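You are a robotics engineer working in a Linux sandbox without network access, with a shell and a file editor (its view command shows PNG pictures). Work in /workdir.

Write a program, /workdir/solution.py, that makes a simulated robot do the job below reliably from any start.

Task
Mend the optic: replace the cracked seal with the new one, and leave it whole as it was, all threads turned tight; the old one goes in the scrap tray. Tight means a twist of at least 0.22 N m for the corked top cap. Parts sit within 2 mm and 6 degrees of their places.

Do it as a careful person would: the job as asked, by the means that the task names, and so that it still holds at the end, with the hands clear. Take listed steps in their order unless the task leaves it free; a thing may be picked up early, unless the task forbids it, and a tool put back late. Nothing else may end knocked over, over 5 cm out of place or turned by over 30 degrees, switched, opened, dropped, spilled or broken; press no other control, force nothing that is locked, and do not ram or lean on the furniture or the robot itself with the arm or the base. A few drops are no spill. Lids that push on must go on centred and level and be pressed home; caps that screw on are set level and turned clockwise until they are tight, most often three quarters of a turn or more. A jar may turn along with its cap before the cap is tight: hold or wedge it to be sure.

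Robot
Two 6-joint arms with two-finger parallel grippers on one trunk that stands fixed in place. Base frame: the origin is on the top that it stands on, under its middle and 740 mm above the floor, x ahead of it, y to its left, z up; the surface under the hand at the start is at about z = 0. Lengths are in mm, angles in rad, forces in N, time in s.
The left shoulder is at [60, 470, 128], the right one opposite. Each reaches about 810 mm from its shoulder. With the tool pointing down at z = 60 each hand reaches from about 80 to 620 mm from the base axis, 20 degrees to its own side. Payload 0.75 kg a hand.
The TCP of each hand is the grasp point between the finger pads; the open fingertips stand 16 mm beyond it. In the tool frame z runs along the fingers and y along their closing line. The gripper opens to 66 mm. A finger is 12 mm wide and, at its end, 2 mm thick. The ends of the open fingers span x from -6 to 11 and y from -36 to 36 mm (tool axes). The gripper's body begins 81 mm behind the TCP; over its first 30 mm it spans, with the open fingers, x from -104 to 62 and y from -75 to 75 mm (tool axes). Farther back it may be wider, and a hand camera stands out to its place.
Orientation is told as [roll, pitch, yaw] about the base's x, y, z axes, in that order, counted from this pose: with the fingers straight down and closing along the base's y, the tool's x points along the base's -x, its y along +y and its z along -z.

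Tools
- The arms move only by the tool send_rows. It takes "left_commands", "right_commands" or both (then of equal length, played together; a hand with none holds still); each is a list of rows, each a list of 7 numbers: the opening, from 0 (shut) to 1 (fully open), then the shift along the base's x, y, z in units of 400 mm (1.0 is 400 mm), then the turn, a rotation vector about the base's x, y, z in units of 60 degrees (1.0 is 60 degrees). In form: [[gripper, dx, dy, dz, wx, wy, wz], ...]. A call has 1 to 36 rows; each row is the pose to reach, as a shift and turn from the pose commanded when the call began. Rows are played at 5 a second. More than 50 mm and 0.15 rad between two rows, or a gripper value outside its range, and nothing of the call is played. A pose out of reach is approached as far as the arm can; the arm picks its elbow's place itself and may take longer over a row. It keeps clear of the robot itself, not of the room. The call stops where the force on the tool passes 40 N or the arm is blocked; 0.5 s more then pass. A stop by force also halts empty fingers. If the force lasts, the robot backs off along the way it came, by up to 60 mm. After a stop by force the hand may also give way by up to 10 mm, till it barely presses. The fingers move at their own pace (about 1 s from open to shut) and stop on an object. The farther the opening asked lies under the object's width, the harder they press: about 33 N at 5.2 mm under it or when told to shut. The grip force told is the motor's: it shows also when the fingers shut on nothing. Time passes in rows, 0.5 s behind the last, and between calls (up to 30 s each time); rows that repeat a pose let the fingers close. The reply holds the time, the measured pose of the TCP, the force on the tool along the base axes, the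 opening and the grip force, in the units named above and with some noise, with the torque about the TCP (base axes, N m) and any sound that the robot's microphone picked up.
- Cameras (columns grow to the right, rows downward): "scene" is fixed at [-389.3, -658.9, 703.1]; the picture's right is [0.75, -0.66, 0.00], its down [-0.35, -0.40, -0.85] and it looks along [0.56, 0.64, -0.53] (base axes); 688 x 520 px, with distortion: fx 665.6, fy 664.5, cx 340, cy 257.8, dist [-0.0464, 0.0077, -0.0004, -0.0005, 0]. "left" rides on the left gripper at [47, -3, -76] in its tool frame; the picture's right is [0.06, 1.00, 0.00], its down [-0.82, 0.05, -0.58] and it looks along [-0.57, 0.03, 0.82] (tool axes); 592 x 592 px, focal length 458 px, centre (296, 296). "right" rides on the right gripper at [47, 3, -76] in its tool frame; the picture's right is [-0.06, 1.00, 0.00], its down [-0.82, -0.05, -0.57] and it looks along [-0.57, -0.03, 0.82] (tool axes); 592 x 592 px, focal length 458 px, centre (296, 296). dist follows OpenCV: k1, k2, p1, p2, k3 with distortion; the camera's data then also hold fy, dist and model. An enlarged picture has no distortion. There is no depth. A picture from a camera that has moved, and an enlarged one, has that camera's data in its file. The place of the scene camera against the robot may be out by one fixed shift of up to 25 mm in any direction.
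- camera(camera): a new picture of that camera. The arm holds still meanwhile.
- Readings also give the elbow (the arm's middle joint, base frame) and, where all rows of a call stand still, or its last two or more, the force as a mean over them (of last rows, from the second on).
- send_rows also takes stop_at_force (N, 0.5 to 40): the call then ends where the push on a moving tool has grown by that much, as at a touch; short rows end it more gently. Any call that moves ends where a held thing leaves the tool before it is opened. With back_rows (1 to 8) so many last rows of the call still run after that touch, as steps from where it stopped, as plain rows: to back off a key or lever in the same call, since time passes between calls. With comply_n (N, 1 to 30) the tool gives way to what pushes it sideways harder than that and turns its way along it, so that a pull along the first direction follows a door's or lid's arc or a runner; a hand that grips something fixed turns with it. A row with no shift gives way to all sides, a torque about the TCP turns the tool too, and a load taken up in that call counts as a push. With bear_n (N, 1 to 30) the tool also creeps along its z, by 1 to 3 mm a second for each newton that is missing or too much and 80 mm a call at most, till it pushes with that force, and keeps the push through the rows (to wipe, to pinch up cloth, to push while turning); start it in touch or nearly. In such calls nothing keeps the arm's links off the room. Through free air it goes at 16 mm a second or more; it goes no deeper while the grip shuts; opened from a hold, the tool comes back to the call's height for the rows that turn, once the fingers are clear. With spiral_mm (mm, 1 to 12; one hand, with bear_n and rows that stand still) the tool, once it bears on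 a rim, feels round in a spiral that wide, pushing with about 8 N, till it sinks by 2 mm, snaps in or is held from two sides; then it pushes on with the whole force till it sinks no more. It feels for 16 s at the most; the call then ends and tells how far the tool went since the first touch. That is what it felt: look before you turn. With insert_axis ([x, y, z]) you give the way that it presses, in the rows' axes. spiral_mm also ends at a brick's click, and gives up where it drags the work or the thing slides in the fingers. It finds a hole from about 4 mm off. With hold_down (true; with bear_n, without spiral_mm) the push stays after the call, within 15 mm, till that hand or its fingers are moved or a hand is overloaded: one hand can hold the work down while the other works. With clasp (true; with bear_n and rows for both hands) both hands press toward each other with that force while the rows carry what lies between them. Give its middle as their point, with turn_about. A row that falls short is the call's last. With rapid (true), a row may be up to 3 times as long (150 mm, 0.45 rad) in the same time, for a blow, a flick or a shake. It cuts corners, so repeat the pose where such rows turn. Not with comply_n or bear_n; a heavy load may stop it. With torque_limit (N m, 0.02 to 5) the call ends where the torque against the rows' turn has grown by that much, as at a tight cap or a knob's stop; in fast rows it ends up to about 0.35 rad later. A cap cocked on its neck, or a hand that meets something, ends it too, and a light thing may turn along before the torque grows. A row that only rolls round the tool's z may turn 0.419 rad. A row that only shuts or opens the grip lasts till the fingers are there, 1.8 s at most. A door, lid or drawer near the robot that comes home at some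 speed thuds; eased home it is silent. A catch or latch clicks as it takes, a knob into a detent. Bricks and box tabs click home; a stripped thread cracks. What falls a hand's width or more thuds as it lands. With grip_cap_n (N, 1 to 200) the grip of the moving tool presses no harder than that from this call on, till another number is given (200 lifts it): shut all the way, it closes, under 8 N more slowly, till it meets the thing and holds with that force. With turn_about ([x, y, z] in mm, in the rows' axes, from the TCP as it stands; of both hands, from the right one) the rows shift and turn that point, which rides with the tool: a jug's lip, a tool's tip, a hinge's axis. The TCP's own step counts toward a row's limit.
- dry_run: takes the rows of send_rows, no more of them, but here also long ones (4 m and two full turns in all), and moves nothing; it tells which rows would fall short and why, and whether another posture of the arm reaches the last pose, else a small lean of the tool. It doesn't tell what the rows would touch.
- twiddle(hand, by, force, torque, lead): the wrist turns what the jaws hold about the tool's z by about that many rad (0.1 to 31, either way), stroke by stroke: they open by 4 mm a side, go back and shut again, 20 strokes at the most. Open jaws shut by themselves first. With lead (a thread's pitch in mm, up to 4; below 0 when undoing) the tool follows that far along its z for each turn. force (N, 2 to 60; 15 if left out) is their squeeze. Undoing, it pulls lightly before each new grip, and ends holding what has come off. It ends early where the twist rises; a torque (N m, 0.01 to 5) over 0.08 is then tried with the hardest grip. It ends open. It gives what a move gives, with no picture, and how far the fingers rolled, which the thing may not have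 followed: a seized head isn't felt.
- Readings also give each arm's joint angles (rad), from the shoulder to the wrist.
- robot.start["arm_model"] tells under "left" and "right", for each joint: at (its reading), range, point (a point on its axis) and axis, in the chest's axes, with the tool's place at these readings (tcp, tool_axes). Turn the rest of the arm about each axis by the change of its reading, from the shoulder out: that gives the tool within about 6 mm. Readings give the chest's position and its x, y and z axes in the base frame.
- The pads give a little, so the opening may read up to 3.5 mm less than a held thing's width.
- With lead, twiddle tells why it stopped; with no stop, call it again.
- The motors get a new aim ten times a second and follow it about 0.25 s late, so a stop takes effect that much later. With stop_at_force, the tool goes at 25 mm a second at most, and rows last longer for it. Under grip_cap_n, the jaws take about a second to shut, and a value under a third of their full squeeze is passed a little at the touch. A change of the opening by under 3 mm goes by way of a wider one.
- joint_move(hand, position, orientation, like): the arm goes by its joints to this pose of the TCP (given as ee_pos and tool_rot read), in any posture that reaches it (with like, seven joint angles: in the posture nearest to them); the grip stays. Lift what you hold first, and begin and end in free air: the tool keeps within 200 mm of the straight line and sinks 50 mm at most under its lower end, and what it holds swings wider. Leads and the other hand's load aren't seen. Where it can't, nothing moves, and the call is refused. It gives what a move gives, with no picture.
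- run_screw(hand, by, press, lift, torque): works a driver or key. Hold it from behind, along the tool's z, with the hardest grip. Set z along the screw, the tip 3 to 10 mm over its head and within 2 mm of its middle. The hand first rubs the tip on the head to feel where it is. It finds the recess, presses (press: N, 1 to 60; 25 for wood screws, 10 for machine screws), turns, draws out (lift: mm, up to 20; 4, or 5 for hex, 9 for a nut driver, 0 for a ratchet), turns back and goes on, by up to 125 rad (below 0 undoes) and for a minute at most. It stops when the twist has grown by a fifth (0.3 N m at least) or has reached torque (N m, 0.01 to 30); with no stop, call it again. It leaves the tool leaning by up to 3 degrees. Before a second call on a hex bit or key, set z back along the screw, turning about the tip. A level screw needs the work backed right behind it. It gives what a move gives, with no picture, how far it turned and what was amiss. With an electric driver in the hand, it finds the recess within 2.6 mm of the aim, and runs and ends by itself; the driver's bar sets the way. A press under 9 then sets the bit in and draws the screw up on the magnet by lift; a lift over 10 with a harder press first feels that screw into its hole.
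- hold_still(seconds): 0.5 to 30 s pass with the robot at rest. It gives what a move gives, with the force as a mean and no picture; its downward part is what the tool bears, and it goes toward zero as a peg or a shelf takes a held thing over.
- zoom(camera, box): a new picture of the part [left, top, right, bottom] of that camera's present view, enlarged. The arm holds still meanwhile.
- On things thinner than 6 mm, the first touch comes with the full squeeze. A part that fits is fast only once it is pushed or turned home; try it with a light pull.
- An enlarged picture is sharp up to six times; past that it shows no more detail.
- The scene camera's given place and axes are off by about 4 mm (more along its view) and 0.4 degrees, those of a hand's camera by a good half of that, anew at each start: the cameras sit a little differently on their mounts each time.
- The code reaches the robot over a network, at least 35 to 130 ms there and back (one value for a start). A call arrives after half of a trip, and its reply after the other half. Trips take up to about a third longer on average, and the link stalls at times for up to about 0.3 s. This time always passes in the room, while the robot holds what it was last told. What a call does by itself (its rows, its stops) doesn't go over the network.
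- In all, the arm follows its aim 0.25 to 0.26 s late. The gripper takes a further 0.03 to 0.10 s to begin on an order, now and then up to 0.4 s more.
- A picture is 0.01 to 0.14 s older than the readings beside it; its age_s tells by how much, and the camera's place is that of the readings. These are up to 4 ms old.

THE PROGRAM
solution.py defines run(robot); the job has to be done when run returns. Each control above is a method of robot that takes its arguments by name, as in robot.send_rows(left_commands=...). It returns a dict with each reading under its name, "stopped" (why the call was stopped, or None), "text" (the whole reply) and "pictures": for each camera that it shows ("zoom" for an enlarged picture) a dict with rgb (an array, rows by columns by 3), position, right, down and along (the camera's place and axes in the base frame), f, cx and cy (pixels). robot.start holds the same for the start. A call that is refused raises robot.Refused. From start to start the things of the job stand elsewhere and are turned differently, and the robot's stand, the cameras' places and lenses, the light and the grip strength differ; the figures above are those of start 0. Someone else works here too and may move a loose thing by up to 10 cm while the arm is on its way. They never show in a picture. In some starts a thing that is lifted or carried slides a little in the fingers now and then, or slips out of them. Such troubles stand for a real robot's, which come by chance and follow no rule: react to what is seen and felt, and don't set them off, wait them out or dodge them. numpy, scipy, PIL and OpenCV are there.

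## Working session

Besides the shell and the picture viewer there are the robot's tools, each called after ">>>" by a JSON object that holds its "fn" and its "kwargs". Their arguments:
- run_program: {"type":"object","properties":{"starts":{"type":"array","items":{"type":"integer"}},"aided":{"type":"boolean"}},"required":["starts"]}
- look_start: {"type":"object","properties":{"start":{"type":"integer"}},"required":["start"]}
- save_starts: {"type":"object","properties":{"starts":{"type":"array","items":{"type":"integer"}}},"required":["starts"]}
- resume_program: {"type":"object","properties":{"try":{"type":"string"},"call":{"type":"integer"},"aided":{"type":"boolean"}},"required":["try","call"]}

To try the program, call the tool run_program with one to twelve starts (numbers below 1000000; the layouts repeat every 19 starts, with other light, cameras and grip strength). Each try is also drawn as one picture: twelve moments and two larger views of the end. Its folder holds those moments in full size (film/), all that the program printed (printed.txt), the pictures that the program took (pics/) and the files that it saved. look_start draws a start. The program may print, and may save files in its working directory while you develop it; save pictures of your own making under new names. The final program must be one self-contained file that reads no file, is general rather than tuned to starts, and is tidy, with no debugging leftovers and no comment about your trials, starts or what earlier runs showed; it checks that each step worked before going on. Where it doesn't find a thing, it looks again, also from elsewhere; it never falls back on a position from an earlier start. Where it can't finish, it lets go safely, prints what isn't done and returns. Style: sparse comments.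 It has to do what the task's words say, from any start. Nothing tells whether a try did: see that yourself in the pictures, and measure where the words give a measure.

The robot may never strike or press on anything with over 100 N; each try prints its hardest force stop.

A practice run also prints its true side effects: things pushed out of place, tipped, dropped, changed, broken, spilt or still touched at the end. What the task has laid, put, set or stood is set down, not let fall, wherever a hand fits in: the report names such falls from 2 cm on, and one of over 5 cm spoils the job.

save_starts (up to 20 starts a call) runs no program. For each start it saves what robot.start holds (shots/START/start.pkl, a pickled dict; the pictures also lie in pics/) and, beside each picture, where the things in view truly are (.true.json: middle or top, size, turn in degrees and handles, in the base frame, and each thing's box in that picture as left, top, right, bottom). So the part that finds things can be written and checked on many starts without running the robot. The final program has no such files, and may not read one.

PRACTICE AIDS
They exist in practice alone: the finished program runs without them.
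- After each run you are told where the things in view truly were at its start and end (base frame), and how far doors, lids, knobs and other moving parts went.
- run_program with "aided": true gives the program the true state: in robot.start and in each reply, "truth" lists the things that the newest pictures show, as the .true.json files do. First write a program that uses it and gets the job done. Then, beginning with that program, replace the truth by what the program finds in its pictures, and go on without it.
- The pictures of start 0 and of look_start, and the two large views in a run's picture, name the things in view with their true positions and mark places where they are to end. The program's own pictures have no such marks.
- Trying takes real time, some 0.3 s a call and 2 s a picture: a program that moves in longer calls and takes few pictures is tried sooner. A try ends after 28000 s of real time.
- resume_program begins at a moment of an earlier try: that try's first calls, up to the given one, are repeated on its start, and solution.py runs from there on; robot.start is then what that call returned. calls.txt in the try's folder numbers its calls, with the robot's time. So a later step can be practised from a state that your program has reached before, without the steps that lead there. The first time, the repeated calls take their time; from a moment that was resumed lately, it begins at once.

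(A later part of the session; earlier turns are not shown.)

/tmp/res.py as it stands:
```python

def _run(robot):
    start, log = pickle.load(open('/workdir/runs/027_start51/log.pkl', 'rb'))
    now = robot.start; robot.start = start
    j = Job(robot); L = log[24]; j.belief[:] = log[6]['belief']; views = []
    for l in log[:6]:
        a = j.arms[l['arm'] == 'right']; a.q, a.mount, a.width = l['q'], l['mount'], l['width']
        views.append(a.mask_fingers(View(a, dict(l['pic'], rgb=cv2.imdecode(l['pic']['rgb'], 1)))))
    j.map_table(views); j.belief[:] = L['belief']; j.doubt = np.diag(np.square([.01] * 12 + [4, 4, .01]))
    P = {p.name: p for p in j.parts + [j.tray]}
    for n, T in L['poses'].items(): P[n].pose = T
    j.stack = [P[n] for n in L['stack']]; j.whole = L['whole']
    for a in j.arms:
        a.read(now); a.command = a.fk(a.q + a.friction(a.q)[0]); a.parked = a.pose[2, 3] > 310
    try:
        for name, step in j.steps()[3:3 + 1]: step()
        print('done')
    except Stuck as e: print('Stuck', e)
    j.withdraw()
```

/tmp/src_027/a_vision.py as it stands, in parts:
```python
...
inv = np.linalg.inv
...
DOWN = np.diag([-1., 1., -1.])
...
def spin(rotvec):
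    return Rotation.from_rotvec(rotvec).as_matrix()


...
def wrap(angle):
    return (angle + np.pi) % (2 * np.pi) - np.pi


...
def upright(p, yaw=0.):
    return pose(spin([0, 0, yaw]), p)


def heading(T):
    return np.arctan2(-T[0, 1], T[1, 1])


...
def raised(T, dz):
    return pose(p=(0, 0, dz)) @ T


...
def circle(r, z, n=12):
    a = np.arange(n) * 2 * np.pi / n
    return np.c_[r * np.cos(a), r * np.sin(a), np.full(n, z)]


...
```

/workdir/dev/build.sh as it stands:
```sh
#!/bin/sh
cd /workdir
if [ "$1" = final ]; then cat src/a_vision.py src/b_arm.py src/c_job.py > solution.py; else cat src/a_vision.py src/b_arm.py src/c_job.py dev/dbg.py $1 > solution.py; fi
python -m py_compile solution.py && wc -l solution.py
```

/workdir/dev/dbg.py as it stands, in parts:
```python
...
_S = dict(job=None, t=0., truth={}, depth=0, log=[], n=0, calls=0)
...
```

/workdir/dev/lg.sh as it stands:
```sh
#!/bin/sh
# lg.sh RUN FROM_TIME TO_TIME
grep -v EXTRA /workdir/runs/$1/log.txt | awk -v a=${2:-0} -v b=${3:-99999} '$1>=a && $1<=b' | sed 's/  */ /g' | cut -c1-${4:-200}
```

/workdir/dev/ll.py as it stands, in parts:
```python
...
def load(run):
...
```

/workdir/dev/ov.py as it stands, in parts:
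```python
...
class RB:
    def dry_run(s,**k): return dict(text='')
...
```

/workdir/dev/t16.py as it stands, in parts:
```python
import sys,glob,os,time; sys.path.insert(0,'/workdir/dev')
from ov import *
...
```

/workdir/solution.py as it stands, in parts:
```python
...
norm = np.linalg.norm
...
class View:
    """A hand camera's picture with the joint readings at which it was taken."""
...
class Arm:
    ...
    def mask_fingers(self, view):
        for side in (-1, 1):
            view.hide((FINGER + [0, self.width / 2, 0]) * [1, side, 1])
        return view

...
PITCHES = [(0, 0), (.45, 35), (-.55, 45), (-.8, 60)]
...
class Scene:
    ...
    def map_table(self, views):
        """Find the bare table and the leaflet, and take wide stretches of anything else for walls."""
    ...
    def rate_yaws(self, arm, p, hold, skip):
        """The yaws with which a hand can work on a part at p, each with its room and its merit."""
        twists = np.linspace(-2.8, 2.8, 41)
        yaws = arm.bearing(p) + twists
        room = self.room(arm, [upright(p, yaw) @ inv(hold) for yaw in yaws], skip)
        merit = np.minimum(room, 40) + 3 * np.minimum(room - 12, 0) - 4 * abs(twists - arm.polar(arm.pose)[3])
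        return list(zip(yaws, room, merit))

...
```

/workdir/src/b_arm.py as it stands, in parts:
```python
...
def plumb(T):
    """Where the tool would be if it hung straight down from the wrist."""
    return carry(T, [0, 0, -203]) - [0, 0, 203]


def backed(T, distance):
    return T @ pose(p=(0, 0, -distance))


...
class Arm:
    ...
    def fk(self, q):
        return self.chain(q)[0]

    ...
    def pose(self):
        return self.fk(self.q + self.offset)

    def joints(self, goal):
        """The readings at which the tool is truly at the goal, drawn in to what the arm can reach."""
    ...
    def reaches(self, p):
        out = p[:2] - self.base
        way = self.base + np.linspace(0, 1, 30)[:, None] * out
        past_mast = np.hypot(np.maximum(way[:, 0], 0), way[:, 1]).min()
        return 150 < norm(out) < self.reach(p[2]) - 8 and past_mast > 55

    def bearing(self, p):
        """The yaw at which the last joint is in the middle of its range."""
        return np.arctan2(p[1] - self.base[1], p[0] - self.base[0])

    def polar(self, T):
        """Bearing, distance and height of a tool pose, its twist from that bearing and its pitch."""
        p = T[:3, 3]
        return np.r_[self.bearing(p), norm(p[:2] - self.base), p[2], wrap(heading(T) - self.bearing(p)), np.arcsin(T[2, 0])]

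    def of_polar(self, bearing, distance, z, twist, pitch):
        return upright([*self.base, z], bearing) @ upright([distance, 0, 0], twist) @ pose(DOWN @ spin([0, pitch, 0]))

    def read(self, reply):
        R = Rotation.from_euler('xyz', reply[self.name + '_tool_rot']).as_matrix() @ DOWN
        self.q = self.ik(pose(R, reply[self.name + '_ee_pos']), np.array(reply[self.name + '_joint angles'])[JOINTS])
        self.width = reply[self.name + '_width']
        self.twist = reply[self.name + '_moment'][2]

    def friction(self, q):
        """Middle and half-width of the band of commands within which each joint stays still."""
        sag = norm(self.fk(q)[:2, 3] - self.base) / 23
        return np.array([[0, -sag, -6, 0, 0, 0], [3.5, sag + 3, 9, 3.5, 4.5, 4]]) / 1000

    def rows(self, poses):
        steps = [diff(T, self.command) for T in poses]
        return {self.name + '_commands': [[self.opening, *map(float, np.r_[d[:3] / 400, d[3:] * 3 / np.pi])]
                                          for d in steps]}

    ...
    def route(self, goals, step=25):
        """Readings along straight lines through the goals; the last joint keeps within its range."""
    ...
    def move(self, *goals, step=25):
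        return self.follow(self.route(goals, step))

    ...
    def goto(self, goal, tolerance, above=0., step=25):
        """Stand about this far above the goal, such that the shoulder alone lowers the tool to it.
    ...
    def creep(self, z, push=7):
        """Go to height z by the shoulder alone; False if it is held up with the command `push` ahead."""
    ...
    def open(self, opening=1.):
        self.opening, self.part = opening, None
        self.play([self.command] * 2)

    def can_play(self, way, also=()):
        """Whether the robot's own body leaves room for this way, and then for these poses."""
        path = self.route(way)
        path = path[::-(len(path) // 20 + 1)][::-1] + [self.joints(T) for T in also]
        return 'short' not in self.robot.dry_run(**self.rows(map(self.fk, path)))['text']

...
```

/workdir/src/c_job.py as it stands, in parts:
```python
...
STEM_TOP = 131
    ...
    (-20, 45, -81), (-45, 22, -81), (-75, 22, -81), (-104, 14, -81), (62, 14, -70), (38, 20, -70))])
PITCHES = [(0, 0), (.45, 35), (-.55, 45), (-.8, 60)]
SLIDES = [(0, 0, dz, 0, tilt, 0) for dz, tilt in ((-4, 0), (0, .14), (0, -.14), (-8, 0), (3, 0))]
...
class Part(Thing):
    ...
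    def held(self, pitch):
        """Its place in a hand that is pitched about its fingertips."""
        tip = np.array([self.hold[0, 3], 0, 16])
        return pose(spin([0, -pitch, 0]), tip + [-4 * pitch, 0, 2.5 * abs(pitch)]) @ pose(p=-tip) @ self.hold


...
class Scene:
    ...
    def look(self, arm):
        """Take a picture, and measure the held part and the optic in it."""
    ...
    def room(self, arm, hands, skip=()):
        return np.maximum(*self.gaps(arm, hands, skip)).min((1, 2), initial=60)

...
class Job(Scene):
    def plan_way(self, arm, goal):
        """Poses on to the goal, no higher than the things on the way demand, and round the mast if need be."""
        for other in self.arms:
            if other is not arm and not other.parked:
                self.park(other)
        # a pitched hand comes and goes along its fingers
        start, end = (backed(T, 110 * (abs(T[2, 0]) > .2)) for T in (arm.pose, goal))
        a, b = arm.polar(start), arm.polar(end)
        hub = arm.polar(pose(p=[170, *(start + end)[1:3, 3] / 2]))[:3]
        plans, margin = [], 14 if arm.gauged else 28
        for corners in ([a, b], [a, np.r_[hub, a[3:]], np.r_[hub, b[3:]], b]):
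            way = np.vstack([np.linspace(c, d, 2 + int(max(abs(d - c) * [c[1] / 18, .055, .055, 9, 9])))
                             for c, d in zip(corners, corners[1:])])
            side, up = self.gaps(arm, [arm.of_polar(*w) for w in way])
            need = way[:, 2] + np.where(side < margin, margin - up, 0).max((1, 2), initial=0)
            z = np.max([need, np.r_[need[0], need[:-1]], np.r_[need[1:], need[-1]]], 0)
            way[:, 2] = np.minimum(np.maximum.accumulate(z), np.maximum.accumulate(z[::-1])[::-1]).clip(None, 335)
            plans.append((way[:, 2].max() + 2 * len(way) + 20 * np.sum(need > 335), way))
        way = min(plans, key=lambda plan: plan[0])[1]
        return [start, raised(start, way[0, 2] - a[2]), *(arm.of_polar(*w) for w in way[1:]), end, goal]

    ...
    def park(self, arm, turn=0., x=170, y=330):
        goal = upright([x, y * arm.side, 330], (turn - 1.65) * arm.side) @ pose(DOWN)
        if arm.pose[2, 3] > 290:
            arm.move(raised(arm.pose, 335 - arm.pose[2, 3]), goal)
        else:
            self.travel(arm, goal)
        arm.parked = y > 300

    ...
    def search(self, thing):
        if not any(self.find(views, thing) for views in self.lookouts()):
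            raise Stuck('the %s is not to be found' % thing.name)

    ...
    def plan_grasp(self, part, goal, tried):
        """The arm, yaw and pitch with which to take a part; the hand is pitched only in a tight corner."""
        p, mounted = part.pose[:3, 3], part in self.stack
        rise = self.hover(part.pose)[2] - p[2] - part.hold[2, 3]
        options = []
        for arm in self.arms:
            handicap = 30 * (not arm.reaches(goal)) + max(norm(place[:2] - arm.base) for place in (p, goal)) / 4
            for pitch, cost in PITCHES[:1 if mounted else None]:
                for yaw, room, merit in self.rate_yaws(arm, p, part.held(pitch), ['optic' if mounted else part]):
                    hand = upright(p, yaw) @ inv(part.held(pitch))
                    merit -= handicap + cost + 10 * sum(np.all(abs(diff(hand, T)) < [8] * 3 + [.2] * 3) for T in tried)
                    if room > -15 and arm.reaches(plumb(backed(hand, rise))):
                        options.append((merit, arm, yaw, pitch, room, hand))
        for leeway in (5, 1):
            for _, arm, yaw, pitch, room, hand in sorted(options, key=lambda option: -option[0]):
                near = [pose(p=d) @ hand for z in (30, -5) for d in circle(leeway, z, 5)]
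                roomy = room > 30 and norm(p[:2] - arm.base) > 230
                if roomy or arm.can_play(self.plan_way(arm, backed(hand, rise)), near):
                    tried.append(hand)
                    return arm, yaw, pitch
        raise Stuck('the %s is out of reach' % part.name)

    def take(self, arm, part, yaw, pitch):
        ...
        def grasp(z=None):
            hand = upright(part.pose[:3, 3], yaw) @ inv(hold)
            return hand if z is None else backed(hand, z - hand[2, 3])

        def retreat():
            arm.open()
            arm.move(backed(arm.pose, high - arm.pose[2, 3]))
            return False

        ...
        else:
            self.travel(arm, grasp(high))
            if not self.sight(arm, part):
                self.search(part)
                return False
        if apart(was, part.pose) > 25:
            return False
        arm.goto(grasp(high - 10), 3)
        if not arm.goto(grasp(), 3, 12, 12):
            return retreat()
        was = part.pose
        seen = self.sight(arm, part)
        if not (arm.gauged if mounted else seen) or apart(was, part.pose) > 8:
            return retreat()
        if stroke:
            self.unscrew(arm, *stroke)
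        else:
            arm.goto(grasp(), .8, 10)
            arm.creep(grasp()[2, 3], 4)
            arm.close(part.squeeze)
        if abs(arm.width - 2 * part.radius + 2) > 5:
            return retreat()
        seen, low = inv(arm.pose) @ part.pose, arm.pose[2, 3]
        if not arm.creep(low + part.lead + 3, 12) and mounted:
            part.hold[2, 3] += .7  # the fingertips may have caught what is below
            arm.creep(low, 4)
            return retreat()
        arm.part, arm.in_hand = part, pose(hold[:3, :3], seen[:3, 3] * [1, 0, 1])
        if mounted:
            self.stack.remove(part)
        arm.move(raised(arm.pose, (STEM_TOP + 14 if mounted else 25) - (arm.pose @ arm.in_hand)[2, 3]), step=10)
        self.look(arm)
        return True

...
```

>>> {"fn": "resume_program", "kwargs": {"try": "027_start51", "call": 191, "aided": true}}

```text
start 51: the program ran to its end; ended at 369 s after 151 calls; force stops 0; side effects: none; picture: runs/033_start51/film.png
truly, at the start (base frame, mm): seal middle [49.0, -205.0, 6.0], turned 100.0 degrees; sight tube middle [140.0, -90.0, 99.0], turned -90.0 degrees; corked top cap middle [140.0, -90.0, 140.0], turned -90.0 degrees; cracked seal middle [140.0, -90.0, 76.0], turned -90.0 degrees; scrap tray top [120.0, 160.0, 4.0], turned -86.0 degrees; leaflet middle [362.0, -221.0, 133.0], turned -87.0 degrees
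truly, at the end (base frame, mm): seal middle [49.0, -205.0, 6.0], turned 100.0 degrees; sight tube middle [189.0, 39.0, 21.0], turned -138.0 degrees; corked top cap middle [193.0, -216.0, 20.0], turned 39.0 degrees; cracked seal middle [32.0, 46.0, 6.0], turned -165.0 degrees; scrap tray top [120.0, 160.0, 4.0], turned -86.0 degrees; scrap tray middle [120.0, 160.0, 14.0], turned -86.0 degrees; leaflet middle [362.0, -221.0, 133.0], turned -87.0 degrees
            -2.8     -2.4     -2.0     -1.6     -1.2     -0.8     -0.4      0.0      0.4      0.8      1.2      1.6      2.0      2.4      2.8
room         -30      -31      -29      -19       -5       -3       -3       -3      -17      -28      -30      -30      -19      -22      -20
-0.80       5B10     2B25      2B8     1B40     1B22       ok     1B19     2B10     2B13     2B13     13B4     13B3    12B15     10B7     9B10
room         -15      -27      -30      -27      -21      -16      -13      -18      -27      -31      -28      -18       -3        2        2
 0.45       1B47     7B24    13B12    10B15     8B10      7B6     7B12      7B6      6B7     5B10     2B28     1B45     1B38     1B17     2B15
-0.80       5B10     2B25      2B8     1B40     1B22       ok     1B19     2B10     2B13     2B13     13B4     13B3    12B15     10B7     9B10 0.3 0
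-0.55       4B15     3B14     2B13     1B46     1B38     1B18      2B4     2B19     1B50     2B10     10B8     11B4    10B12      9B5      6B7 0.3 0
 0.00       4B15      4B4     10B4      8B8     6B17     5B12      3B9     5B18     6B14      7B3     4B10     3B19      3B5     3B10     2B28 0.3 0
 0.45       1B47     7B24    13B12    10B15     8B10      7B6     7B12      7B6      6B7     5B10     2B28     1B45     1B38     1B17     2B15 0.3 0
-0.80       4B14     2B11     1B49     1B27       ok       ok       ok      7J3     1B30      2B4    12B14     13B3    12B11     10B6     6B12 0.3 17
-0.55       4B10     2B32     1B44     1B40      1B9       ok       ok     1B22      2B7      2B4     9B14    10B11     10B5     8B11      5B9 0.3 17
 0.00       3B11     3B10      5B5     7B17     6B12     5B15     3B14     2B20     5B12     5B12     5B11      3B6     1B42     1B48     2B24 0.3 17
 0.45       1B42     1B49    13B10    10B14      8B3     6B18     6B26     6B14     5B14     4B13     1B43     1B40      1B7       ok     2B14 0.3 17
```

```bash
cd /workdir && grep -n "=look\|bring\|search" runs/027_start50/log.txt | sed 's/  */ /g' | cut -c1-120 | sed -n 20,40p
```

```text
103: 252.8 c146 bring cracked seal 
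108: 265.5 c151 =look L17 [0.82] hand[130.1 -55. 205.3] optic[142.3 -40.2] 
110: 267.8 c153 =look L18 [0.96] hand[138. -48.3 170. ] optic[141.8 -38.7] 
115: 272.2 c156 =look L19 [0.82] hand[140.9 -40.6 101.7] optic[141.5 -37.9] 
121: 285.2 c166 =look L20 [0.98, 0.92] hand[140.5 -44.1 168.4] optic[141.5 -37.8] held[ 4. 0.1 18.2] t1.1 -> [140.9 -40.
126: 290.7 c168 =look L21 [0.9] hand[ 75.7 233.5 150.3] optic[141.5 -37.8] held[ 4. 0.2 20. ] t0.7 -> [ 72. 235. 135.8] 
131: 293.7 c170 =look L22 [0.99] hand[120.3 210.8 69. ] optic[141.1 -37.5] held[ 4. 0.2 20. ] t0.4 -> [116.9 212.4 54.5]
137: 310.1 c182 =look L23 [] hand[ 73.7 229.5 156. ] optic[141.1 -37.5] 
142: 310.1 c182 bring new seal 
146: 326.5 c187 =look L24 [] hand[ -5.1 -272. 86.8] optic[140.9 -37.2] 
149: 326.5 c187 search new seal
151: 334.4 c191 =look L25 [] hand[170.1 330.2 329.5] optic[140.9 -37.2] 
152: 337.0 c193 =look L26 [] hand[170.3 330.3 329.2] optic[140.9 -37.2] 
153: 340.4 c195 =look L27 [] hand[170.3 330.5 330.9] optic[140.9 -37.2] 
154: 342.3 c197 =look L28 [] hand[ 169.8 -330.8 328.9] optic[140.9 -37.2] 
155: 344.9 c199 =look L29 [] hand[ 169.4 -330.3 330.6] optic[140.9 -37.2] 
156: 348.3 c201 =look L30 [] hand[ 170.3 -329.7 329.1] optic[140.9 -37.2] 
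158: 348.3 c201 =search 
```

```bash
cd /workdir && dev/res.sh 027_start50 24 4 4
```

```text
1346 solution.py
call 187
```

>>> {"fn": "resume_program", "kwargs": {"try": "027_start50", "call": 186, "aided": true}}

```text
start 50: the program ran to its end; ended at 396 s after 108 calls; force stops 0; side effects: none; picture: runs/034_start50/film.png
truly, at the start (base frame, mm): seal middle [3.0, -271.0, 6.0], turned -155.0 degrees; sight tube middle [140.0, -40.0, 99.0], turned -90.0 degrees; corked top cap middle [140.0, -40.0, 140.0], turned -90.0 degrees; cracked seal middle [140.0, -40.0, 76.0], turned -90.0 degrees; scrap tray top [120.0, 210.0, 4.0], turned -86.0 degrees; leaflet middle [434.0, -154.0, 133.0], turned -94.0 degrees
truly, at the end (base frame, mm): seal middle [-3.0, -366.0, 6.0], turned -149.0 degrees; sight tube middle [230.0, -143.0, 21.0], turned -108.0 degrees; corked top cap middle [99.0, -165.0, 20.0], turned 79.0 degrees; cracked seal middle [120.0, 211.0, 10.0], turned -20.0 degrees; scrap tray top [120.0, 210.0, 4.0], turned -86.0 degrees; scrap tray middle [120.0, 210.0, 14.0], turned -86.0 degrees; leaflet middle [434.0, -154.0, 133.0], turned -94.0 degrees
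Stuck the new seal is out of reach
```

```bash
cd /workdir && grep -c can_play runs/034_start50/log.txt; dev/lg.sh 034_start50 340 9999 180 | grep -v 'can_play False' | head -70
```

```text
87
 342.2 c6 =travel right [ 170. -330. 330.] yaw 94 miss [-0.5 -0.2 -0.7]
 343.8 c8 =look L1 [] hand[169.7 330.9 329.4] optic[140.9 -37.2] 
 346.4 c10 =look L2 [] hand[170.3 330. 329.9] optic[140.9 -37.2] 
 349.8 c12 =look L3 [] hand[169.6 330. 330.9] optic[140.9 -37.2] 
 351.6 c14 =look L4 [] hand[ 169.4 -330.3 330.2] optic[140.9 -37.2] 
 354.2 c16 =look L5 [] hand[ 170.8 -330.8 329.8] optic[140.9 -37.2] 
 357.6 c18 =look L6 [] hand[ 170.2 -330.2 330.2] optic[140.9 -37.2] 
 357.6 c18 =find True new seal [0.11, 0.0, 0.0, 0.0, 0.0, 0.94] [ 4.7 -365.5 6.7] t0.0 TRUE[ -3. -366. 6.] t0
 357.6 c18 =search 
 357.6 c18 =take False 
 357.6 c104 withdraw
 395.5 c108 dq [ 0.5 0.1 0. -2.7 0.5 0.6 1.6 1.2 -1.4 -3. -0.7 -1.4]
```

```bash
cd /workdir && grep can_play runs/034_start50/log.txt | sed 's/.*fall short: //' | cut -c1-130 | awk 'NR%5==1' | head -20; cat > /tmp/scan.py <<'X'

def _run(robot):
    start, log = pickle.load(open('/workdir/runs/027_start50/log.pkl', 'rb'))
    now = robot.start; robot.start = start
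    j = Job(robot); L = log[24]; j.belief[:] = L['belief']
    P = {p.name: p for p in j.parts + [j.tray]}
    for n, T in L['poses'].items(): P[n].pose = T
    j.stack = []
    for a in j.arms:
        a.read(now); a.command = a.fk(a.q + a.friction(a.q)[0])
    a = j.arms[1]
    a.move(raised(a.pose, 100))
    p = np.array([-3, -366, 0.]); j.new.pose = upright(p)
    import re
    def dry(hand):
        path = a.route([backed(hand, 70), hand], 12)
        path = path[::-(len(path) // 30 + 1)][::-1]
        t = robot.dry_run(**a.rows(map(a.fk, path)))['text']
        m = re.search(r'row ([\d, ]+) \(row \d+: (.*?); short by ([\d.]+)', t)
        return 'ok' if not m else '%d%s%d' % (len(m[1].split(',')), 'B' if 'body' in m[2] else 'J' + m[2][6] if 'joint' in m[2] else '?', float(m[3]))
    tws = np.linspace(-2.8, 2.8, 15)
    print('      ', ''.join('%9.1f' % t for t in tws))
    for pitch in (-.8, -.55, 0, .3, .45):
        H = [upright(p, a.bearing(p) + tw) @ inv(j.new.held(pitch)) for tw in tws]
        print('room  ', ''.join('%8d%s' % (j.room(a, [h], [j.new])[0], 'r' if a.reaches(plumb(backed(h, 70))) else '-') for h in H))
        print('%5.2f ' % pitch, ''.join('%9s' % dry(h) for h in H))
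X
dev/build.sh /tmp/scan.py
```

```text
   0.0 c1      =can_play True every row is in reach
row 15, 16, 17, 18, 19, 20, 21, 22, 23, 24 (row 15: the arm would meet the robot's body; short by 28.0 mm and 0.0 rad; no
row 13, 14, 15, 16, 17, 18, 19, 20, 21, 22, 23 (row 13: the arm would meet the robot's body; short by 10.0 mm and 0.0 rad
row 16, 17, 18, 19, 20, 21, 22, 23, 24, 25, 26, 27, 28, 29, 30 (row 16: joint 6 at its end (1 is at the shoulder); short 
row 13, 14, 15, 16, 17, 18, 19, 20, 21, 22, 23 (row 13: the arm would meet the robot's body; short by 20.0 mm and 0.0 rad
row 15, 16, 17, 18, 19, 20, 21, 22, 23, 24, 25 (row 15: the arm would meet the robot's body; short by 37.0 mm and 0.0 rad
row 15, 16, 17, 18, 19, 20, 21, 22, 23, 24, 25 (row 15: the arm would meet the robot's body; short by 41.0 mm and 0.0 rad
row 19, 20, 21, 22, 23, 24, 25, 26, 27, 28 (row 19: the arm would meet the robot's body; short by 39.0 mm and 0.0 rad; no
row 19, 20, 21, 22, 23, 24, 25, 26, 27, 28 (row 19: the arm would meet the robot's body; short by 44.0 mm and 0.0 rad; no
row 16, 17, 18, 19, 20, 21, 22, 23, 24, 25, 26, 27, 28, 29, 30 (row 16: joint 6 at its end (1 is at the shoulder); short 
row 14, 15, 16, 17, 18, 19, 20, 21, 22, 23 (row 14: the arm would meet the robot's body; short by 30.0 mm and 0.0 rad; no
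row 15, 16, 17, 18, 19, 20, 21, 22, 23, 24, 25, 26, 27, 28 (row 15: joint 6 at its end (1 is at the shoulder); short by 2
row 14, 15, 16, 17, 18, 19, 20, 21, 22, 23 (row 14: the arm would meet the robot's body; short by 43.0 mm and 0.0 rad; no
row 16, 17, 18, 19, 20, 21, 22, 23, 24, 25, 26, 27, 28, 29 (row 16: joint 6 at its end (1 is at the shoulder); short by 2
row 16, 17, 18, 19, 20, 21, 22, 23, 24, 25, 26, 27, 28 (row 16: joint 6 at its end (1 is at the shoulder); short by 2.0 m
row 14, 15, 16, 17, 20, 21, 22, 23, 24, 25, 26, 27, 28, 29 (row 14: joint 5 at its end (1 is at the shoulder); short by 1
row 13, 14, 15, 16, 19, 20, 21, 22, 23, 24, 25, 26, 27, 28 (row 13: joint 5 at its end (1 is at the shoulder); short by 4
row 18, 19, 20, 21, 22, 23, 24, 25, 26, 27, 28 (row 18: the arm would meet the robot's body; short by 6.0 mm and 0.0 rad;
1353 solution.py
```

>>> {"fn": "resume_program", "kwargs": {"try": "027_start50", "call": 186, "aided": true}}

```text
start 50: the program ran to its end; ended at 340 s after 76 calls; force stops 0; side effects: none; picture: runs/035_start50/film.png
truly, at the start (base frame, mm): seal middle [3.0, -271.0, 6.0], turned -155.0 degrees; sight tube middle [140.0, -40.0, 99.0], turned -90.0 degrees; corked top cap middle [140.0, -40.0, 140.0], turned -90.0 degrees; cracked seal middle [140.0, -40.0, 76.0], turned -90.0 degrees; scrap tray top [120.0, 210.0, 4.0], turned -86.0 degrees; leaflet middle [434.0, -154.0, 133.0], turned -94.0 degrees
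truly, at the end (base frame, mm): seal middle [-3.0, -366.0, 6.0], turned -149.0 degrees; sight tube middle [230.0, -143.0, 21.0], turned -108.0 degrees; corked top cap middle [99.0, -165.0, 20.0], turned 79.0 degrees; cracked seal middle [120.0, 211.0, 10.0], turned -20.0 degrees; scrap tray top [120.0, 210.0, 4.0], turned -86.0 degrees; scrap tray middle [120.0, 210.0, 14.0], turned -86.0 degrees
            -2.8     -2.4     -2.0     -1.6     -1.2     -0.8     -0.4      0.0      0.4      0.8      1.2      1.6      2.0      2.4      2.8
room         14r       0r     -10r     -26r     -48r     -67-     -67-     -75-     -67-     -67-     -48r     -26r     -10r       0r      14r
-0.80       1B12     3B24      7B4      8B9      9B5     11B4     13B3     13B8    10B10      8B7      8B3      7B7     3B17     2B19     1B19
room         -1r      -2r     -11r     -32r     -51r     -52-     -61-     -68-     -61-     -52-     -51r     -32r     -11r      -2r      -1r
-0.55       1B20      4B4      7B6     7B10      8B5     8B11     9B10     20B6     7B10      7B6     6B12     6B10      6B6     3B18     2B16
room        -31-     -31-     -31-     -36-     -31-     -28-     -36-     -34-     -36-     -28-     -31-     -36-     -31-     -31-     -31-
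 0.00       6B11      6B9     11B5     10B9     10B3     9B13      9B6     7B14      8B6      9B9     9B10     10B4     10B9     11B7     6B12
room        -66-     -42-     -41-     -35-     -30r      -9r     -12r      -8r     -12r      -9r     -30r     -35-     -41-     -42-     -66-
 0.30        7B9     12B8     11B9     10B8      9B8      8B7     6B12      3B4      5B6      8B6     10B4    10B13     12B5     13B6     7B14
room        -73-     -49-     -49-     -33r     -17r      -1r       1r       6r       1r      -1r     -17r     -33r     -49-     -49-     -73-
 0.45        9B3     13B7     12B7    10B10      9B4      7B5     4B14       ok     2B11     7B11     10B4    11B10    12B11     14B5     9B11
```

```bash
cd /workdir && python - <<'X'
import sys; sys.path.insert(0,'/workdir/dev'); from sub import *
sub(C,"PITCHES = [(0, 0), (.45, 35), (-.55, 45), (-.8, 60)]","PITCHES = [(0, 0), (.4, 35), (-.55, 45), (.62, 55), (-.85, 65)]")
X
dev/res.sh 027_start50 24 4 4
```

```text
1346 solution.py
call 187
```

>>> {"fn": "resume_program", "kwargs": {"try": "027_start50", "call": 186, "aided": true}}

```text
start 50: the program ran to its end; ended at 412 s after 138 calls; force stops 0; side effects: none; picture: runs/036_start50/film.png
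truly, at the start (base frame, mm): seal middle [3.0, -271.0, 6.0], turned -155.0 degrees; sight tube middle [140.0, -40.0, 99.0], turned -90.0 degrees; corked top cap middle [140.0, -40.0, 140.0], turned -90.0 degrees; cracked seal middle [140.0, -40.0, 76.0], turned -90.0 degrees; scrap tray top [120.0, 210.0, 4.0], turned -86.0 degrees; leaflet middle [434.0, -154.0, 133.0], turned -94.0 degrees
truly, at the end (base frame, mm): seal middle [-3.0, -366.0, 6.0], turned -149.0 degrees; sight tube middle [230.0, -143.0, 21.0], turned -108.0 degrees; corked top cap middle [99.0, -165.0, 20.0], turned 79.0 degrees; cracked seal middle [120.0, 211.0, 10.0], turned -20.0 degrees; scrap tray top [120.0, 210.0, 4.0], turned -86.0 degrees; scrap tray middle [120.0, 210.0, 14.0], turned -86.0 degrees; leaflet middle [434.0, -154.0, 133.0], turned -94.0 degrees
Stuck the new seal is out of reach
```

```bash
cd /workdir && grep -c can_play runs/036_start50/log.txt; dev/lg.sh 036_start50 357 9999 180 | grep -v 'can_play False' | head -70
```

```text
117
 357.9 c18 =look L6 [] hand[ 169.9 -328.9 329.7] optic[140.9 -37.2] 
 357.9 c18 =find True new seal [0.09, 0.0, 0.0, 0.0, 0.0, 0.93] [ 5.2 -364.4 6.3] t0.0 TRUE[ -3. -366. 6.] t0
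 357.9 c18 =search 
 357.9 c18 =take False 
 357.9 c134 withdraw
 411.8 c138 dq [ 0.5 0.1 0. -2.6 0.5 0.6 1.6 1.2 -1.4 -3. -0.7 -1.4]
```

```bash
cd /workdir && cat > /tmp/scan.py <<'X'

def _run(robot):
    start, log = pickle.load(open('/workdir/runs/027_start50/log.pkl', 'rb'))
    now = robot.start; robot.start = start
    j = Job(robot); L = log[24]; j.belief[:] = L['belief']
    P = {p.name: p for p in j.parts + [j.tray]}
    for n, T in L['poses'].items(): P[n].pose = T
    j.stack = []
    for a in j.arms:
        a.read(now); a.command = a.fk(a.q + a.friction(a.q)[0])
    a = j.arms[1]; j.arms[0].parked = True
    print([np.round(r, 2) for r in start['arm_model']['right']['range']])
    j.park(a)
    import re
    def dry(poses):
        t = robot.dry_run(**a.rows(poses))['text']
        return t[22:170]
    for p in ([-3, -366, 0.], [5, -364.4, 0]):
      p = np.array(p)
      for pitch in (.45, .62, .8):
        h = upright(p, a.bearing(p)) @ inv(j.new.held(pitch))
        way = j.plan_way(a, backed(h, 65)); path = a.route(way + [h]); path = path[::-(len(path) // 30 + 1)][::-1]
        print(pitch, len(path), np.degrees(path[-1]).round(), np.degrees(path[-3]).round(), dry(map(a.fk, path)))
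X
dev/build.sh /tmp/scan.py
```

```text
1350 solution.py
```

>>> {"fn": "resume_program", "kwargs": {"try": "027_start50", "call": 186, "aided": true}}

```text
start 50: the program ran to its end; ended at 333 s after 8 calls; force stops 0; side effects: none; picture: runs/037_start50/film.png
truly, at the start (base frame, mm): seal middle [3.0, -271.0, 6.0], turned -155.0 degrees; sight tube middle [140.0, -40.0, 99.0], turned -90.0 degrees; corked top cap middle [140.0, -40.0, 140.0], turned -90.0 degrees; cracked seal middle [140.0, -40.0, 76.0], turned -90.0 degrees; scrap tray top [120.0, 210.0, 4.0], turned -86.0 degrees; leaflet middle [434.0, -154.0, 133.0], turned -94.0 degrees
truly, at the end (base frame, mm): seal middle [-3.0, -366.0, 6.0], turned -149.0 degrees; sight tube middle [230.0, -143.0, 21.0], turned -108.0 degrees; corked top cap middle [99.0, -165.0, 20.0], turned 79.0 degrees; cracked seal middle [120.0, 211.0, 10.0], turned -20.0 degrees; scrap tray top [120.0, 210.0, 4.0], turned -86.0 degrees; scrap tray middle [120.0, 210.0, 14.0], turned -86.0 degrees; leaflet middle [434.0, -154.0, 133.0], turned -94.0 degrees
[array([-3.,  3.]), array([-1.8,  1.2]), array([0., 0.]), array([0. , 3.1]), array([-3.,  3.]), array([-1.8,  2.2]), array([-3.,  3.])]
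0.45 18 [120.  -6. 148.   3.  64.   1.] [120. -12. 134.   3.  84.   1.] 
0.62 18 [120.   2. 143.   3.  71.   1.] [120.  -1. 128.   3.  89.   1.] 
0.8 18 [120.  11. 138.   3.  78.   1.] [120.  10. 122.   3.  95.   1.] 
0.45 18 [116.  -7. 149.   3.  64.   1.] [116. -13. 135.   3.  84.   1.] short: row 18 (row 18: the arm would meet the robot's body; short by 10.0 mm and 0.0 rad; no clear posture reaches the last pose from here; it does 
0.62 18 [116.   2. 144.   3.  71.   1.] [116.  -2. 129.   3.  89.   1.] 
0.8 18 [116.  11. 138.   3.  78.   1.] [116.   9. 122.   3.  95.   1.]
```

```bash
cd /workdir && dev/build.sh final >/dev/null && cat > /tmp/o.py <<'X'
import pickle, sys; sys.path.insert(0,'/workdir')
from solution import *
np.set_printoptions(precision=1, suppress=True, linewidth=200)
start, log = pickle.load(open('/workdir/runs/027_start50/log.pkl', 'rb'))
class R: pass
robot=R(); robot.start=start
j = Job(robot); L = log[24]; j.belief[:] = log[6]['belief']; views = []
for l in log[:6]:
    a = j.arms[l['arm'] == 'right']; a.q, a.mount, a.width = l['q'], l['mount'], l['width']
    views.append(a.mask_fingers(View(a, dict(l['pic'], rgb=cv2.imdecode(l['pic']['rgb'], 1)))))
j.map_table(views); j.belief[:] = L['belief']
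P = {p.name: p for p in j.parts + [j.tray]}
for n, T in L['poses'].items(): P[n].pose = T
j.stack=[]; p=np.array([5,-364.4,0]); j.new.pose=upright(p); a=j.arms[1]
print(j.walls[norm(j.walls[:,:2]-p[:2],axis=1)<130])
for pitch,_ in PITCHES:
    print(pitch, np.array([r[1] for r in j.rate_yaws(a,p,j.new.held(pitch),[j.new])])[::2].astype(int))
X
python /tmp/o.py
```

```text
[[ -52.  -480.    10.   144. ]
 [ -36.  -480.    10.   153.5]
 [ -20.  -480.    10.   170.2]
 [  -4.  -480.    10.   196.5]
 [  12.  -480.    10.   218.1]
 [  28.  -480.    10.   247.1]
 [  44.  -480.    10.   270. ]
 [  60.  -480.    10.   270. ]
 [ -68.  -464.    10.   103.1]
 [ -52.  -464.    10.    96. ]
 [ -36.  -464.    10.   105.5]
 [ -20.  -464.    10.   129.5]
 [  -4.  -464.    10.   155.8]
 [  12.  -464.    10.   179.9]
 [  28.  -464.    10.   211.2]
 [  44.  -464.    10.   244.5]
 [  60.  -464.    10.   261.5]
 [  76.  -464.    10.   225.4]
 [ -84.  -448.    10.    86.3]
 [ -68.  -448.    10.    60. ]
 [ -52.  -448.    10.    48. ]
 [ -36.  -448.    10.    64.7]
 [ -20.  -448.    10.    91.1]
 [  -4.  -448.    10.   112.7]
 [  12.  -448.    10.   144. ]
 [  28.  -448.    10.   177.6]
 [  44.  -448.    10.   206.3]
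 [  60.  -448.    10.   213.5]
 [  76.  -448.    10.   199. ]
 [  92.  -448.    10.   158.2]
 [-100.  -432.    10.    91.1]
 [ -84.  -432.    10.    50.4]
 [ -36.  -432.    10.    26.4]
 [ -20.  -432.    10.    50.4]
 [  -4.  -432.    10.    76.8]
 [  12.  -432.    10.   110.4]
 [  28.  -432.    10.   139.1]
 [  44.  -432.    10.   158.4]
 [  60.  -432.    10.   165.5]
 [  76.  -432.    10.   156. ]
 [  92.  -432.    10.   131.8]
 [ 108.  -432.    10.    93.6]
 [-100.  -416.    10.    84. ]
 [ -84.  -416.    10.    36. ]
 [  -4.  -416.    10.    43.2]
 [  12.  -416.    10.    76.7]
 [  28.  -416.    10.   100.8]
 [  44.  -416.    10.   110.4]
 [  60.  -416.    10.   117.5]
 [  76.  -416.    10.   108. ]
 [  92.  -416.    10.    93.6]
 [ 108.  -416.    10.    67.2]
 [ 124.  -416.    10.    26.4]
 [-116.  -400.    10.   132. ]
 [-100.  -400.    10.    84. ]
 [ -84.  -400.    10.    36. ]
 [  12.  -400.    10.    33.6]
 [  28.  -400.    10.    60. ]
 [  44.  -400.    10.    62.4]
 [  60.  -400.    10.    72. ]
 [  76.  -400.    10.    60. ]
 [  92.  -400.    10.    52.7]
 [ 108.  -400.    10.    26.4]
 [-116.  -384.    10.   132. ]
 [-100.  -384.    10.    84. ]
 [ -84.  -384.    10.    36. ]
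 [-116.  -368.    10.   132. ]
 [-100.  -368.    10.    84. ]
 [ -84.  -368.    10.    36. ]
 [-116.  -352.    10.   132. ]
 [-100.  -352.    10.    84. ]
 [ -84.  -352.    10.    36. ]
 [-116.  -336.    10.   132. ]
 [-100.  -336.    10.    84. ]
 [ -84.  -336.    10.    36. ]
 [-116.  -320.    10.   132. ]
 [-100.  -320.    10.    84. ]
 [ -84.  -320.    10.    36. ]
 [-100.  -304.    10.    84. ]
 [ -84.  -304.    10.    36. ]
 [-100.  -288.    10.    84. ]
 [ -84.  -288.    10.    36. ]
 [ -84.  -272.    10.    36. ]]
0 [-31 -31 -31 -31 -38 -37 -31 -31 -34 -40 -37 -40 -34 -31 -31 -37 -38 -31 -31 -31 -31]
0.4 [-68 -50 -47 -46 -39 -32 -17  -5  -6  -4   0  -6  -6  -5 -17 -32 -39 -46 -47 -50 -68]
-0.55 [ -2  -2  -7 -16 -32 -40 -51 -52 -52 -71 -70 -71 -52 -52 -51 -40 -32 -16  -7  -2  -2]
0.62 [-80 -60 -59 -55 -38 -23 -12  -5   3   7  -4  -5  -3  -5 -12 -23 -38 -55 -59 -60 -80]
-0.85 [ -5  -5  -6 -13 -21 -43 -56 -71 -72 -77 -78 -77 -72 -71 -56 -43 -21 -13  -6   1  10]
```

```bash
cd /workdir && grep can_play runs/036_start50/log.txt | sed 's/.*fall short: //' | awk -F'(' '{n=split($1,a,","); if(n<9) print NR, $0}' | cut -c1-150 | head -20
```

```text
1    0.0 c1      =can_play True every row is in reach
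36 row 10, 11, 17, 18, 19, 20, 21, 22 (row 10: joint 5 at its end (1 is at the shoulder); short by 29.0 mm and 0.122 rad; an
```

```bash
cd /workdir && cat >> /tmp/o.py <<'X'
class RR:
    def dry_run(s, **k): s.k=k; return {'text':''}
a.robot=RR(); j.arms[0].parked=True
a.q=a.joints(upright([170,-330,330],(.5-1.65)*-1)@pose(DOWN)); a.command=a.fk(a.q)
for tw in (0,.14,-.14):
    h=upright(p,a.bearing(p)+tw)@inv(j.new.held(.62)); print(a.reaches(plumb(backed(h,66))))
    way=j.plan_way(a,backed(h,66))
    print(np.array([a.polar(T)*[57,1,1,57,57] for T in way])[-8:])
    print(np.degrees(np.array(a.route(way)))[-14::2])
    break
X
python /tmp/o.py | tail -18
```

```text
0.62 [-80 -60 -59 -55 -38 -23 -12  -5   3   7  -4  -5  -3  -5 -12 -23 -38 -55 -59 -60 -80]
-0.85 [ -5  -5  -6 -13 -21 -43 -56 -71 -72 -77 -78 -77 -72 -71 -56 -43 -21 -13  -6   1  10]
True
[[ 89.7 210.  262.5   5.8  20.6]
 [ 95.2 214.6 262.5   4.6  23.6]
 [100.6 219.2 262.5   3.5  26.5]
 [106.  223.8 262.5   2.3  29.5]
 [111.5 228.3 262.5   1.2  32.4]
 [116.9 232.9 262.5   0.   35.3]
 [116.9 232.9 157.9   0.   35.3]
 [116.9 169.   68.4   0.   35.3]]
[[108.3  -7.   97.    2.2 122.   -0. ]
 [113.4  -4.5  95.3   2.7 124.2   0.9]
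 [115.9  -3.   98.1   2.9 121.4   1.4]
 [115.9  -1.8 104.8   2.9 113.5   1.4]
 [115.9   0.5 110.4   3.  105.6   1.4]
 [115.9  -1.2 119.9   2.9  97.8   1.4]
 [115.9  -1.6 128.6   2.9  89.5   1.4]]
```

```bash
cd /workdir && python - <<'X'
import sys; sys.path.insert(0,'/workdir/dev'); from sub import *
sub(B,'''    def polar(self, T):
        """Bearing, distance and height of a tool pose, its twist from that bearing and its pitch."""
        p = T[:3, 3]
        return np.r_[self.bearing(p), norm(p[:2] - self.base), p[2], wrap(heading(T) - self.bearing(p)), np.arcsin(T[2, 0])]

    def of_polar(self, bearing, distance, z, twist, pitch):
        return upright([*self.base, z], bearing) @ upright([distance, 0, 0], twist) @ pose(DOWN @ spin([0, pitch, 0]))
''','''    def polar(self, T):
        """Bearing, distance and height of the tool if it hung plumb, and its twist from that bearing."""
        p = plumb(T)
        return np.r_[self.bearing(p), norm(p[:2] - self.base), p[2], wrap(heading(T) - self.bearing(p))]

    def of_polar(self, bearing, distance, z, twist):
        return upright([*self.base, z], bearing) @ upright([distance, 0, 0], twist) @ pose(DOWN)
''')
sub(C,"hub = arm.polar(pose(p=[170, *(start + end)[1:3, 3] / 2]))[:3]","hub = arm.polar(pose(DOWN, [170, *(start + end)[1:3, 3] / 2]))[:3]")
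sub(C,"[c[1] / 18, .055, .055, 9, 9]","[c[1] / 18, .055, .055, 9]")
sub(C,"return [start, raised(start, way[0, 2] - a[2]), *(arm.of_polar(*w) for w in way[1:]), end, goal]","return [start, *(arm.of_polar(*w) for w in way), end, goal]")
sub(C,"for z in (30, -5) for d in","for z in (14, -3) for d in")
sub(C,"""        arm.move(raised(arm.pose, (STEM_TOP + 14 if mounted else 25) - (arm.pose @ arm.in_hand)[2, 3]), step=10)
        self.look(arm)""","""        lift = (STEM_TOP + 14 if mounted else 25) - (arm.pose @ arm.in_hand)[2, 3]
        arm.move(raised(arm.pose, lift) if mounted else backed(arm.pose, lift), step=10)
        self.look(arm)""")
X
dev/res.sh 027_start50 24 4 4
```

```text
1347 solution.py
call 187
```

>>> {"fn": "resume_program", "kwargs": {"try": "027_start50", "call": 186, "aided": true}}

```text
start 50: the program ran to its end; ended at 418 s after 138 calls; force stops 0; side effects: none; picture: runs/038_start50/film.png
truly, at the start (base frame, mm): seal middle [3.0, -271.0, 6.0], turned -155.0 degrees; sight tube middle [140.0, -40.0, 99.0], turned -90.0 degrees; corked top cap middle [140.0, -40.0, 140.0], turned -90.0 degrees; cracked seal middle [140.0, -40.0, 76.0], turned -90.0 degrees; scrap tray top [120.0, 210.0, 4.0], turned -86.0 degrees; leaflet middle [434.0, -154.0, 133.0], turned -94.0 degrees
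truly, at the end (base frame, mm): seal middle [-3.0, -366.0, 6.0], turned -149.0 degrees; sight tube middle [230.0, -143.0, 21.0], turned -108.0 degrees; corked top cap middle [99.0, -165.0, 20.0], turned 79.0 degrees; cracked seal middle [120.0, 211.0, 10.0], turned -20.0 degrees; scrap tray top [120.0, 210.0, 4.0], turned -86.0 degrees; scrap tray middle [120.0, 210.0, 14.0], turned -86.0 degrees; leaflet middle [434.0, -154.0, 133.0], turned -94.0 degrees
Stuck the new seal is out of reach
```

```bash
cd /workdir && grep -c can_play runs/038_start50/log.txt; dev/lg.sh 038_start50 357 9999 180 | grep -v 'can_play False' | head -60
```

```text
117
 358.7 c18 =look L6 [] hand[ 170.2 -329.7 329.6] optic[140.9 -37.2] 
 358.7 c18 =find True new seal [0.1, 0.0, 0.0, 0.0, 0.0, 0.91] [ 6.3 -364.8 6.5] t0.0 TRUE[ -3. -366. 6.] t0
 358.7 c18 =search 
 358.7 c18 =take False 
 358.7 c134 withdraw
 418.4 c138 dq [ 0.5 0.1 0. -2.6 0.5 0.6 1.6 1.2 -1.4 -3. -0.7 -1.4]
```

```bash
cd /workdir && cat > /tmp/scan.py <<'X'

def _run(robot):
    start, log = pickle.load(open('/workdir/runs/027_start50/log.pkl', 'rb'))
    now = robot.start; robot.start = start
    j = Job(robot); L = log[24]; j.belief[:] = L['belief']
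    P = {p.name: p for p in j.parts + [j.tray]}
    for n, T in L['poses'].items(): P[n].pose = T
    j.stack = []
    for a in j.arms:
        a.read(now); a.command = a.fk(a.q + a.friction(a.q)[0])
    a = j.arms[1]; j.arms[0].parked = True
    j.park(a)
    p = np.array([6, -364.8, 0])
    for pitch in (.62, .8):
        h = upright(p, a.bearing(p)) @ inv(j.new.held(pitch))
        way = j.plan_way(a, backed(h, 65))
        near = [pose(p=d) @ h for z in (14, -3) for d in circle(1, z, 5)]
        for also in ([], [h], near[:5], near[5:]):
            a.can_play(way, also); print(pitch, len(also), _S['reply']['text'][:260])
        print(np.degrees([a.joints(T) for T in [h] + near[::3]]).round(), a.reaches(plumb(h)))
X
dev/build.sh /tmp/scan.py
```

```text
1348 solution.py
```

>>> {"fn": "resume_program", "kwargs": {"try": "027_start50", "call": 186, "aided": true}}

```text
start 50: the program ran to its end; ended at 334 s after 10 calls; force stops 0; side effects: none; picture: runs/039_start50/film.png
truly, at the start (base frame, mm): seal middle [3.0, -271.0, 6.0], turned -155.0 degrees; sight tube middle [140.0, -40.0, 99.0], turned -90.0 degrees; corked top cap middle [140.0, -40.0, 140.0], turned -90.0 degrees; cracked seal middle [140.0, -40.0, 76.0], turned -90.0 degrees; scrap tray top [120.0, 210.0, 4.0], turned -86.0 degrees; leaflet middle [434.0, -154.0, 133.0], turned -94.0 degrees
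truly, at the end (base frame, mm): seal middle [-3.0, -366.0, 6.0], turned -149.0 degrees; sight tube middle [230.0, -143.0, 21.0], turned -108.0 degrees; corked top cap middle [99.0, -165.0, 20.0], turned 79.0 degrees; cracked seal middle [120.0, 211.0, 10.0], turned -20.0 degrees; scrap tray top [120.0, 210.0, 4.0], turned -86.0 degrees; scrap tray middle [120.0, 210.0, 14.0], turned -86.0 degrees; leaflet middle [434.0, -154.0, 133.0], turned -94.0 degrees
0.62 0 every row is in reach
0.62 1 every row is in reach
0.62 5 right hand would fall short: row 20, 21, 22, 23, 24 (row 20: the arm would meet the robot's body; short by 16.0 mm and 0.0 rad; no clear posture reaches the last pose from here)
0.62 5 every row is in reach
[[116.   2. 144.   3.  71.   1.]
 [115.  -1. 143.   3.  74.   1.]
 [116.  -1. 143.   3.  74.   2.]
 [115.   3. 144.   3.  70.   1.]
 [116.   2. 144.   3.  70.   1.]] True
0.8 0 right hand would fall short: row 9, 10, 11, 12, 13 (row 9: the arm would meet the robot's body; short by 5.0 mm and 0.0 rad; another posture of the arm reaches the last pose)
0.8 1 right hand would fall short: row 9, 10, 11, 12, 13 (row 9: the arm would meet the robot's body; short by 5.0 mm and 0.0 rad; another posture of the arm reaches the last pose)
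0.8 5 right hand would fall short: row 9, 10, 11, 12, 13, 16, 17, 18, 19, 20 (row 9: the arm would meet the robot's body; short by 5.0 mm and 0.0 rad; no clear posture reaches the last pose from here; it does with the tool turned by [0.14, -0.332, 0.384] rad about t
0.8 5 right hand would fall short: row 9, 10, 11, 12, 13 (row 9: the arm would meet the robot's body; short by 5.0 mm and 0.0 rad; another posture of the arm reaches the last pose)
[[116.  11. 138.   3.  78.   1.]
 [115.   8. 138.   3.  81.   1.]
 [116.   8. 138.   3.  81.   1.]
 [115.  11. 138.   3.  77.   1.]
 [116.  11. 139.   3.  77.   1.]] True
```

```bash
cd /workdir && python - <<'X'
import sys; sys.path.insert(0,'/workdir/dev'); from sub import *
sub(C,"near = [pose(p=d) @ hand for z in (14, -3) for d in circle(leeway, z, 5)]","near = [pose(p=d) @ backed(hand, back) for back in (25, -3) for d in circle(leeway, 0, 5)]")
sub(C,"""        if not arm.goto(grasp(), 3, 12, 12):
            return retreat()""","""        if not (arm.goto(backed(grasp(), 15), 3, 0, 12) if pitch else arm.goto(grasp(), 3, 12, 12)):
            return retreat()""")
sub(C,"            arm.goto(grasp(), .8, 10)\n","            arm.goto(grasp(), .8, 0 if pitch else 10)\n")
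sub(C,"if not arm.creep(low + part.lead + 3, 12) and mounted:","if mounted and not arm.creep(low + part.lead + 3, 12):")
X
dev/res.sh 027_start50 24 4 4
```

```text
1347 solution.py
call 187
```

>>> {"fn": "resume_program", "kwargs": {"try": "027_start50", "call": 186, "aided": true}}

```text
start 50: the program ran to its end; ended at 513 s after 178 calls; force stops 0; side effects: none; picture: runs/040_start50/film.png
truly, at the start (base frame, mm): seal middle [3.0, -271.0, 6.0], turned -155.0 degrees; sight tube middle [140.0, -40.0, 99.0], turned -90.0 degrees; corked top cap middle [140.0, -40.0, 140.0], turned -90.0 degrees; cracked seal middle [140.0, -40.0, 76.0], turned -90.0 degrees; scrap tray top [120.0, 210.0, 4.0], turned -86.0 degrees; leaflet middle [434.0, -154.0, 133.0], turned -94.0 degrees
truly, at the end (base frame, mm): seal middle [140.0, -40.0, 76.0], turned 43.0 degrees; sight tube middle [230.0, -143.0, 21.0], turned -108.0 degrees; corked top cap middle [99.0, -165.0, 20.0], turned 79.0 degrees; cracked seal middle [120.0, 211.0, 10.0], turned -20.0 degrees; scrap tray top [120.0, 210.0, 4.0], turned -86.0 degrees; scrap tray middle [120.0, 210.0, 14.0], turned -86.0 degrees; leaflet middle [434.0, -154.0, 133.0], turned -94.0 degrees
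done
```

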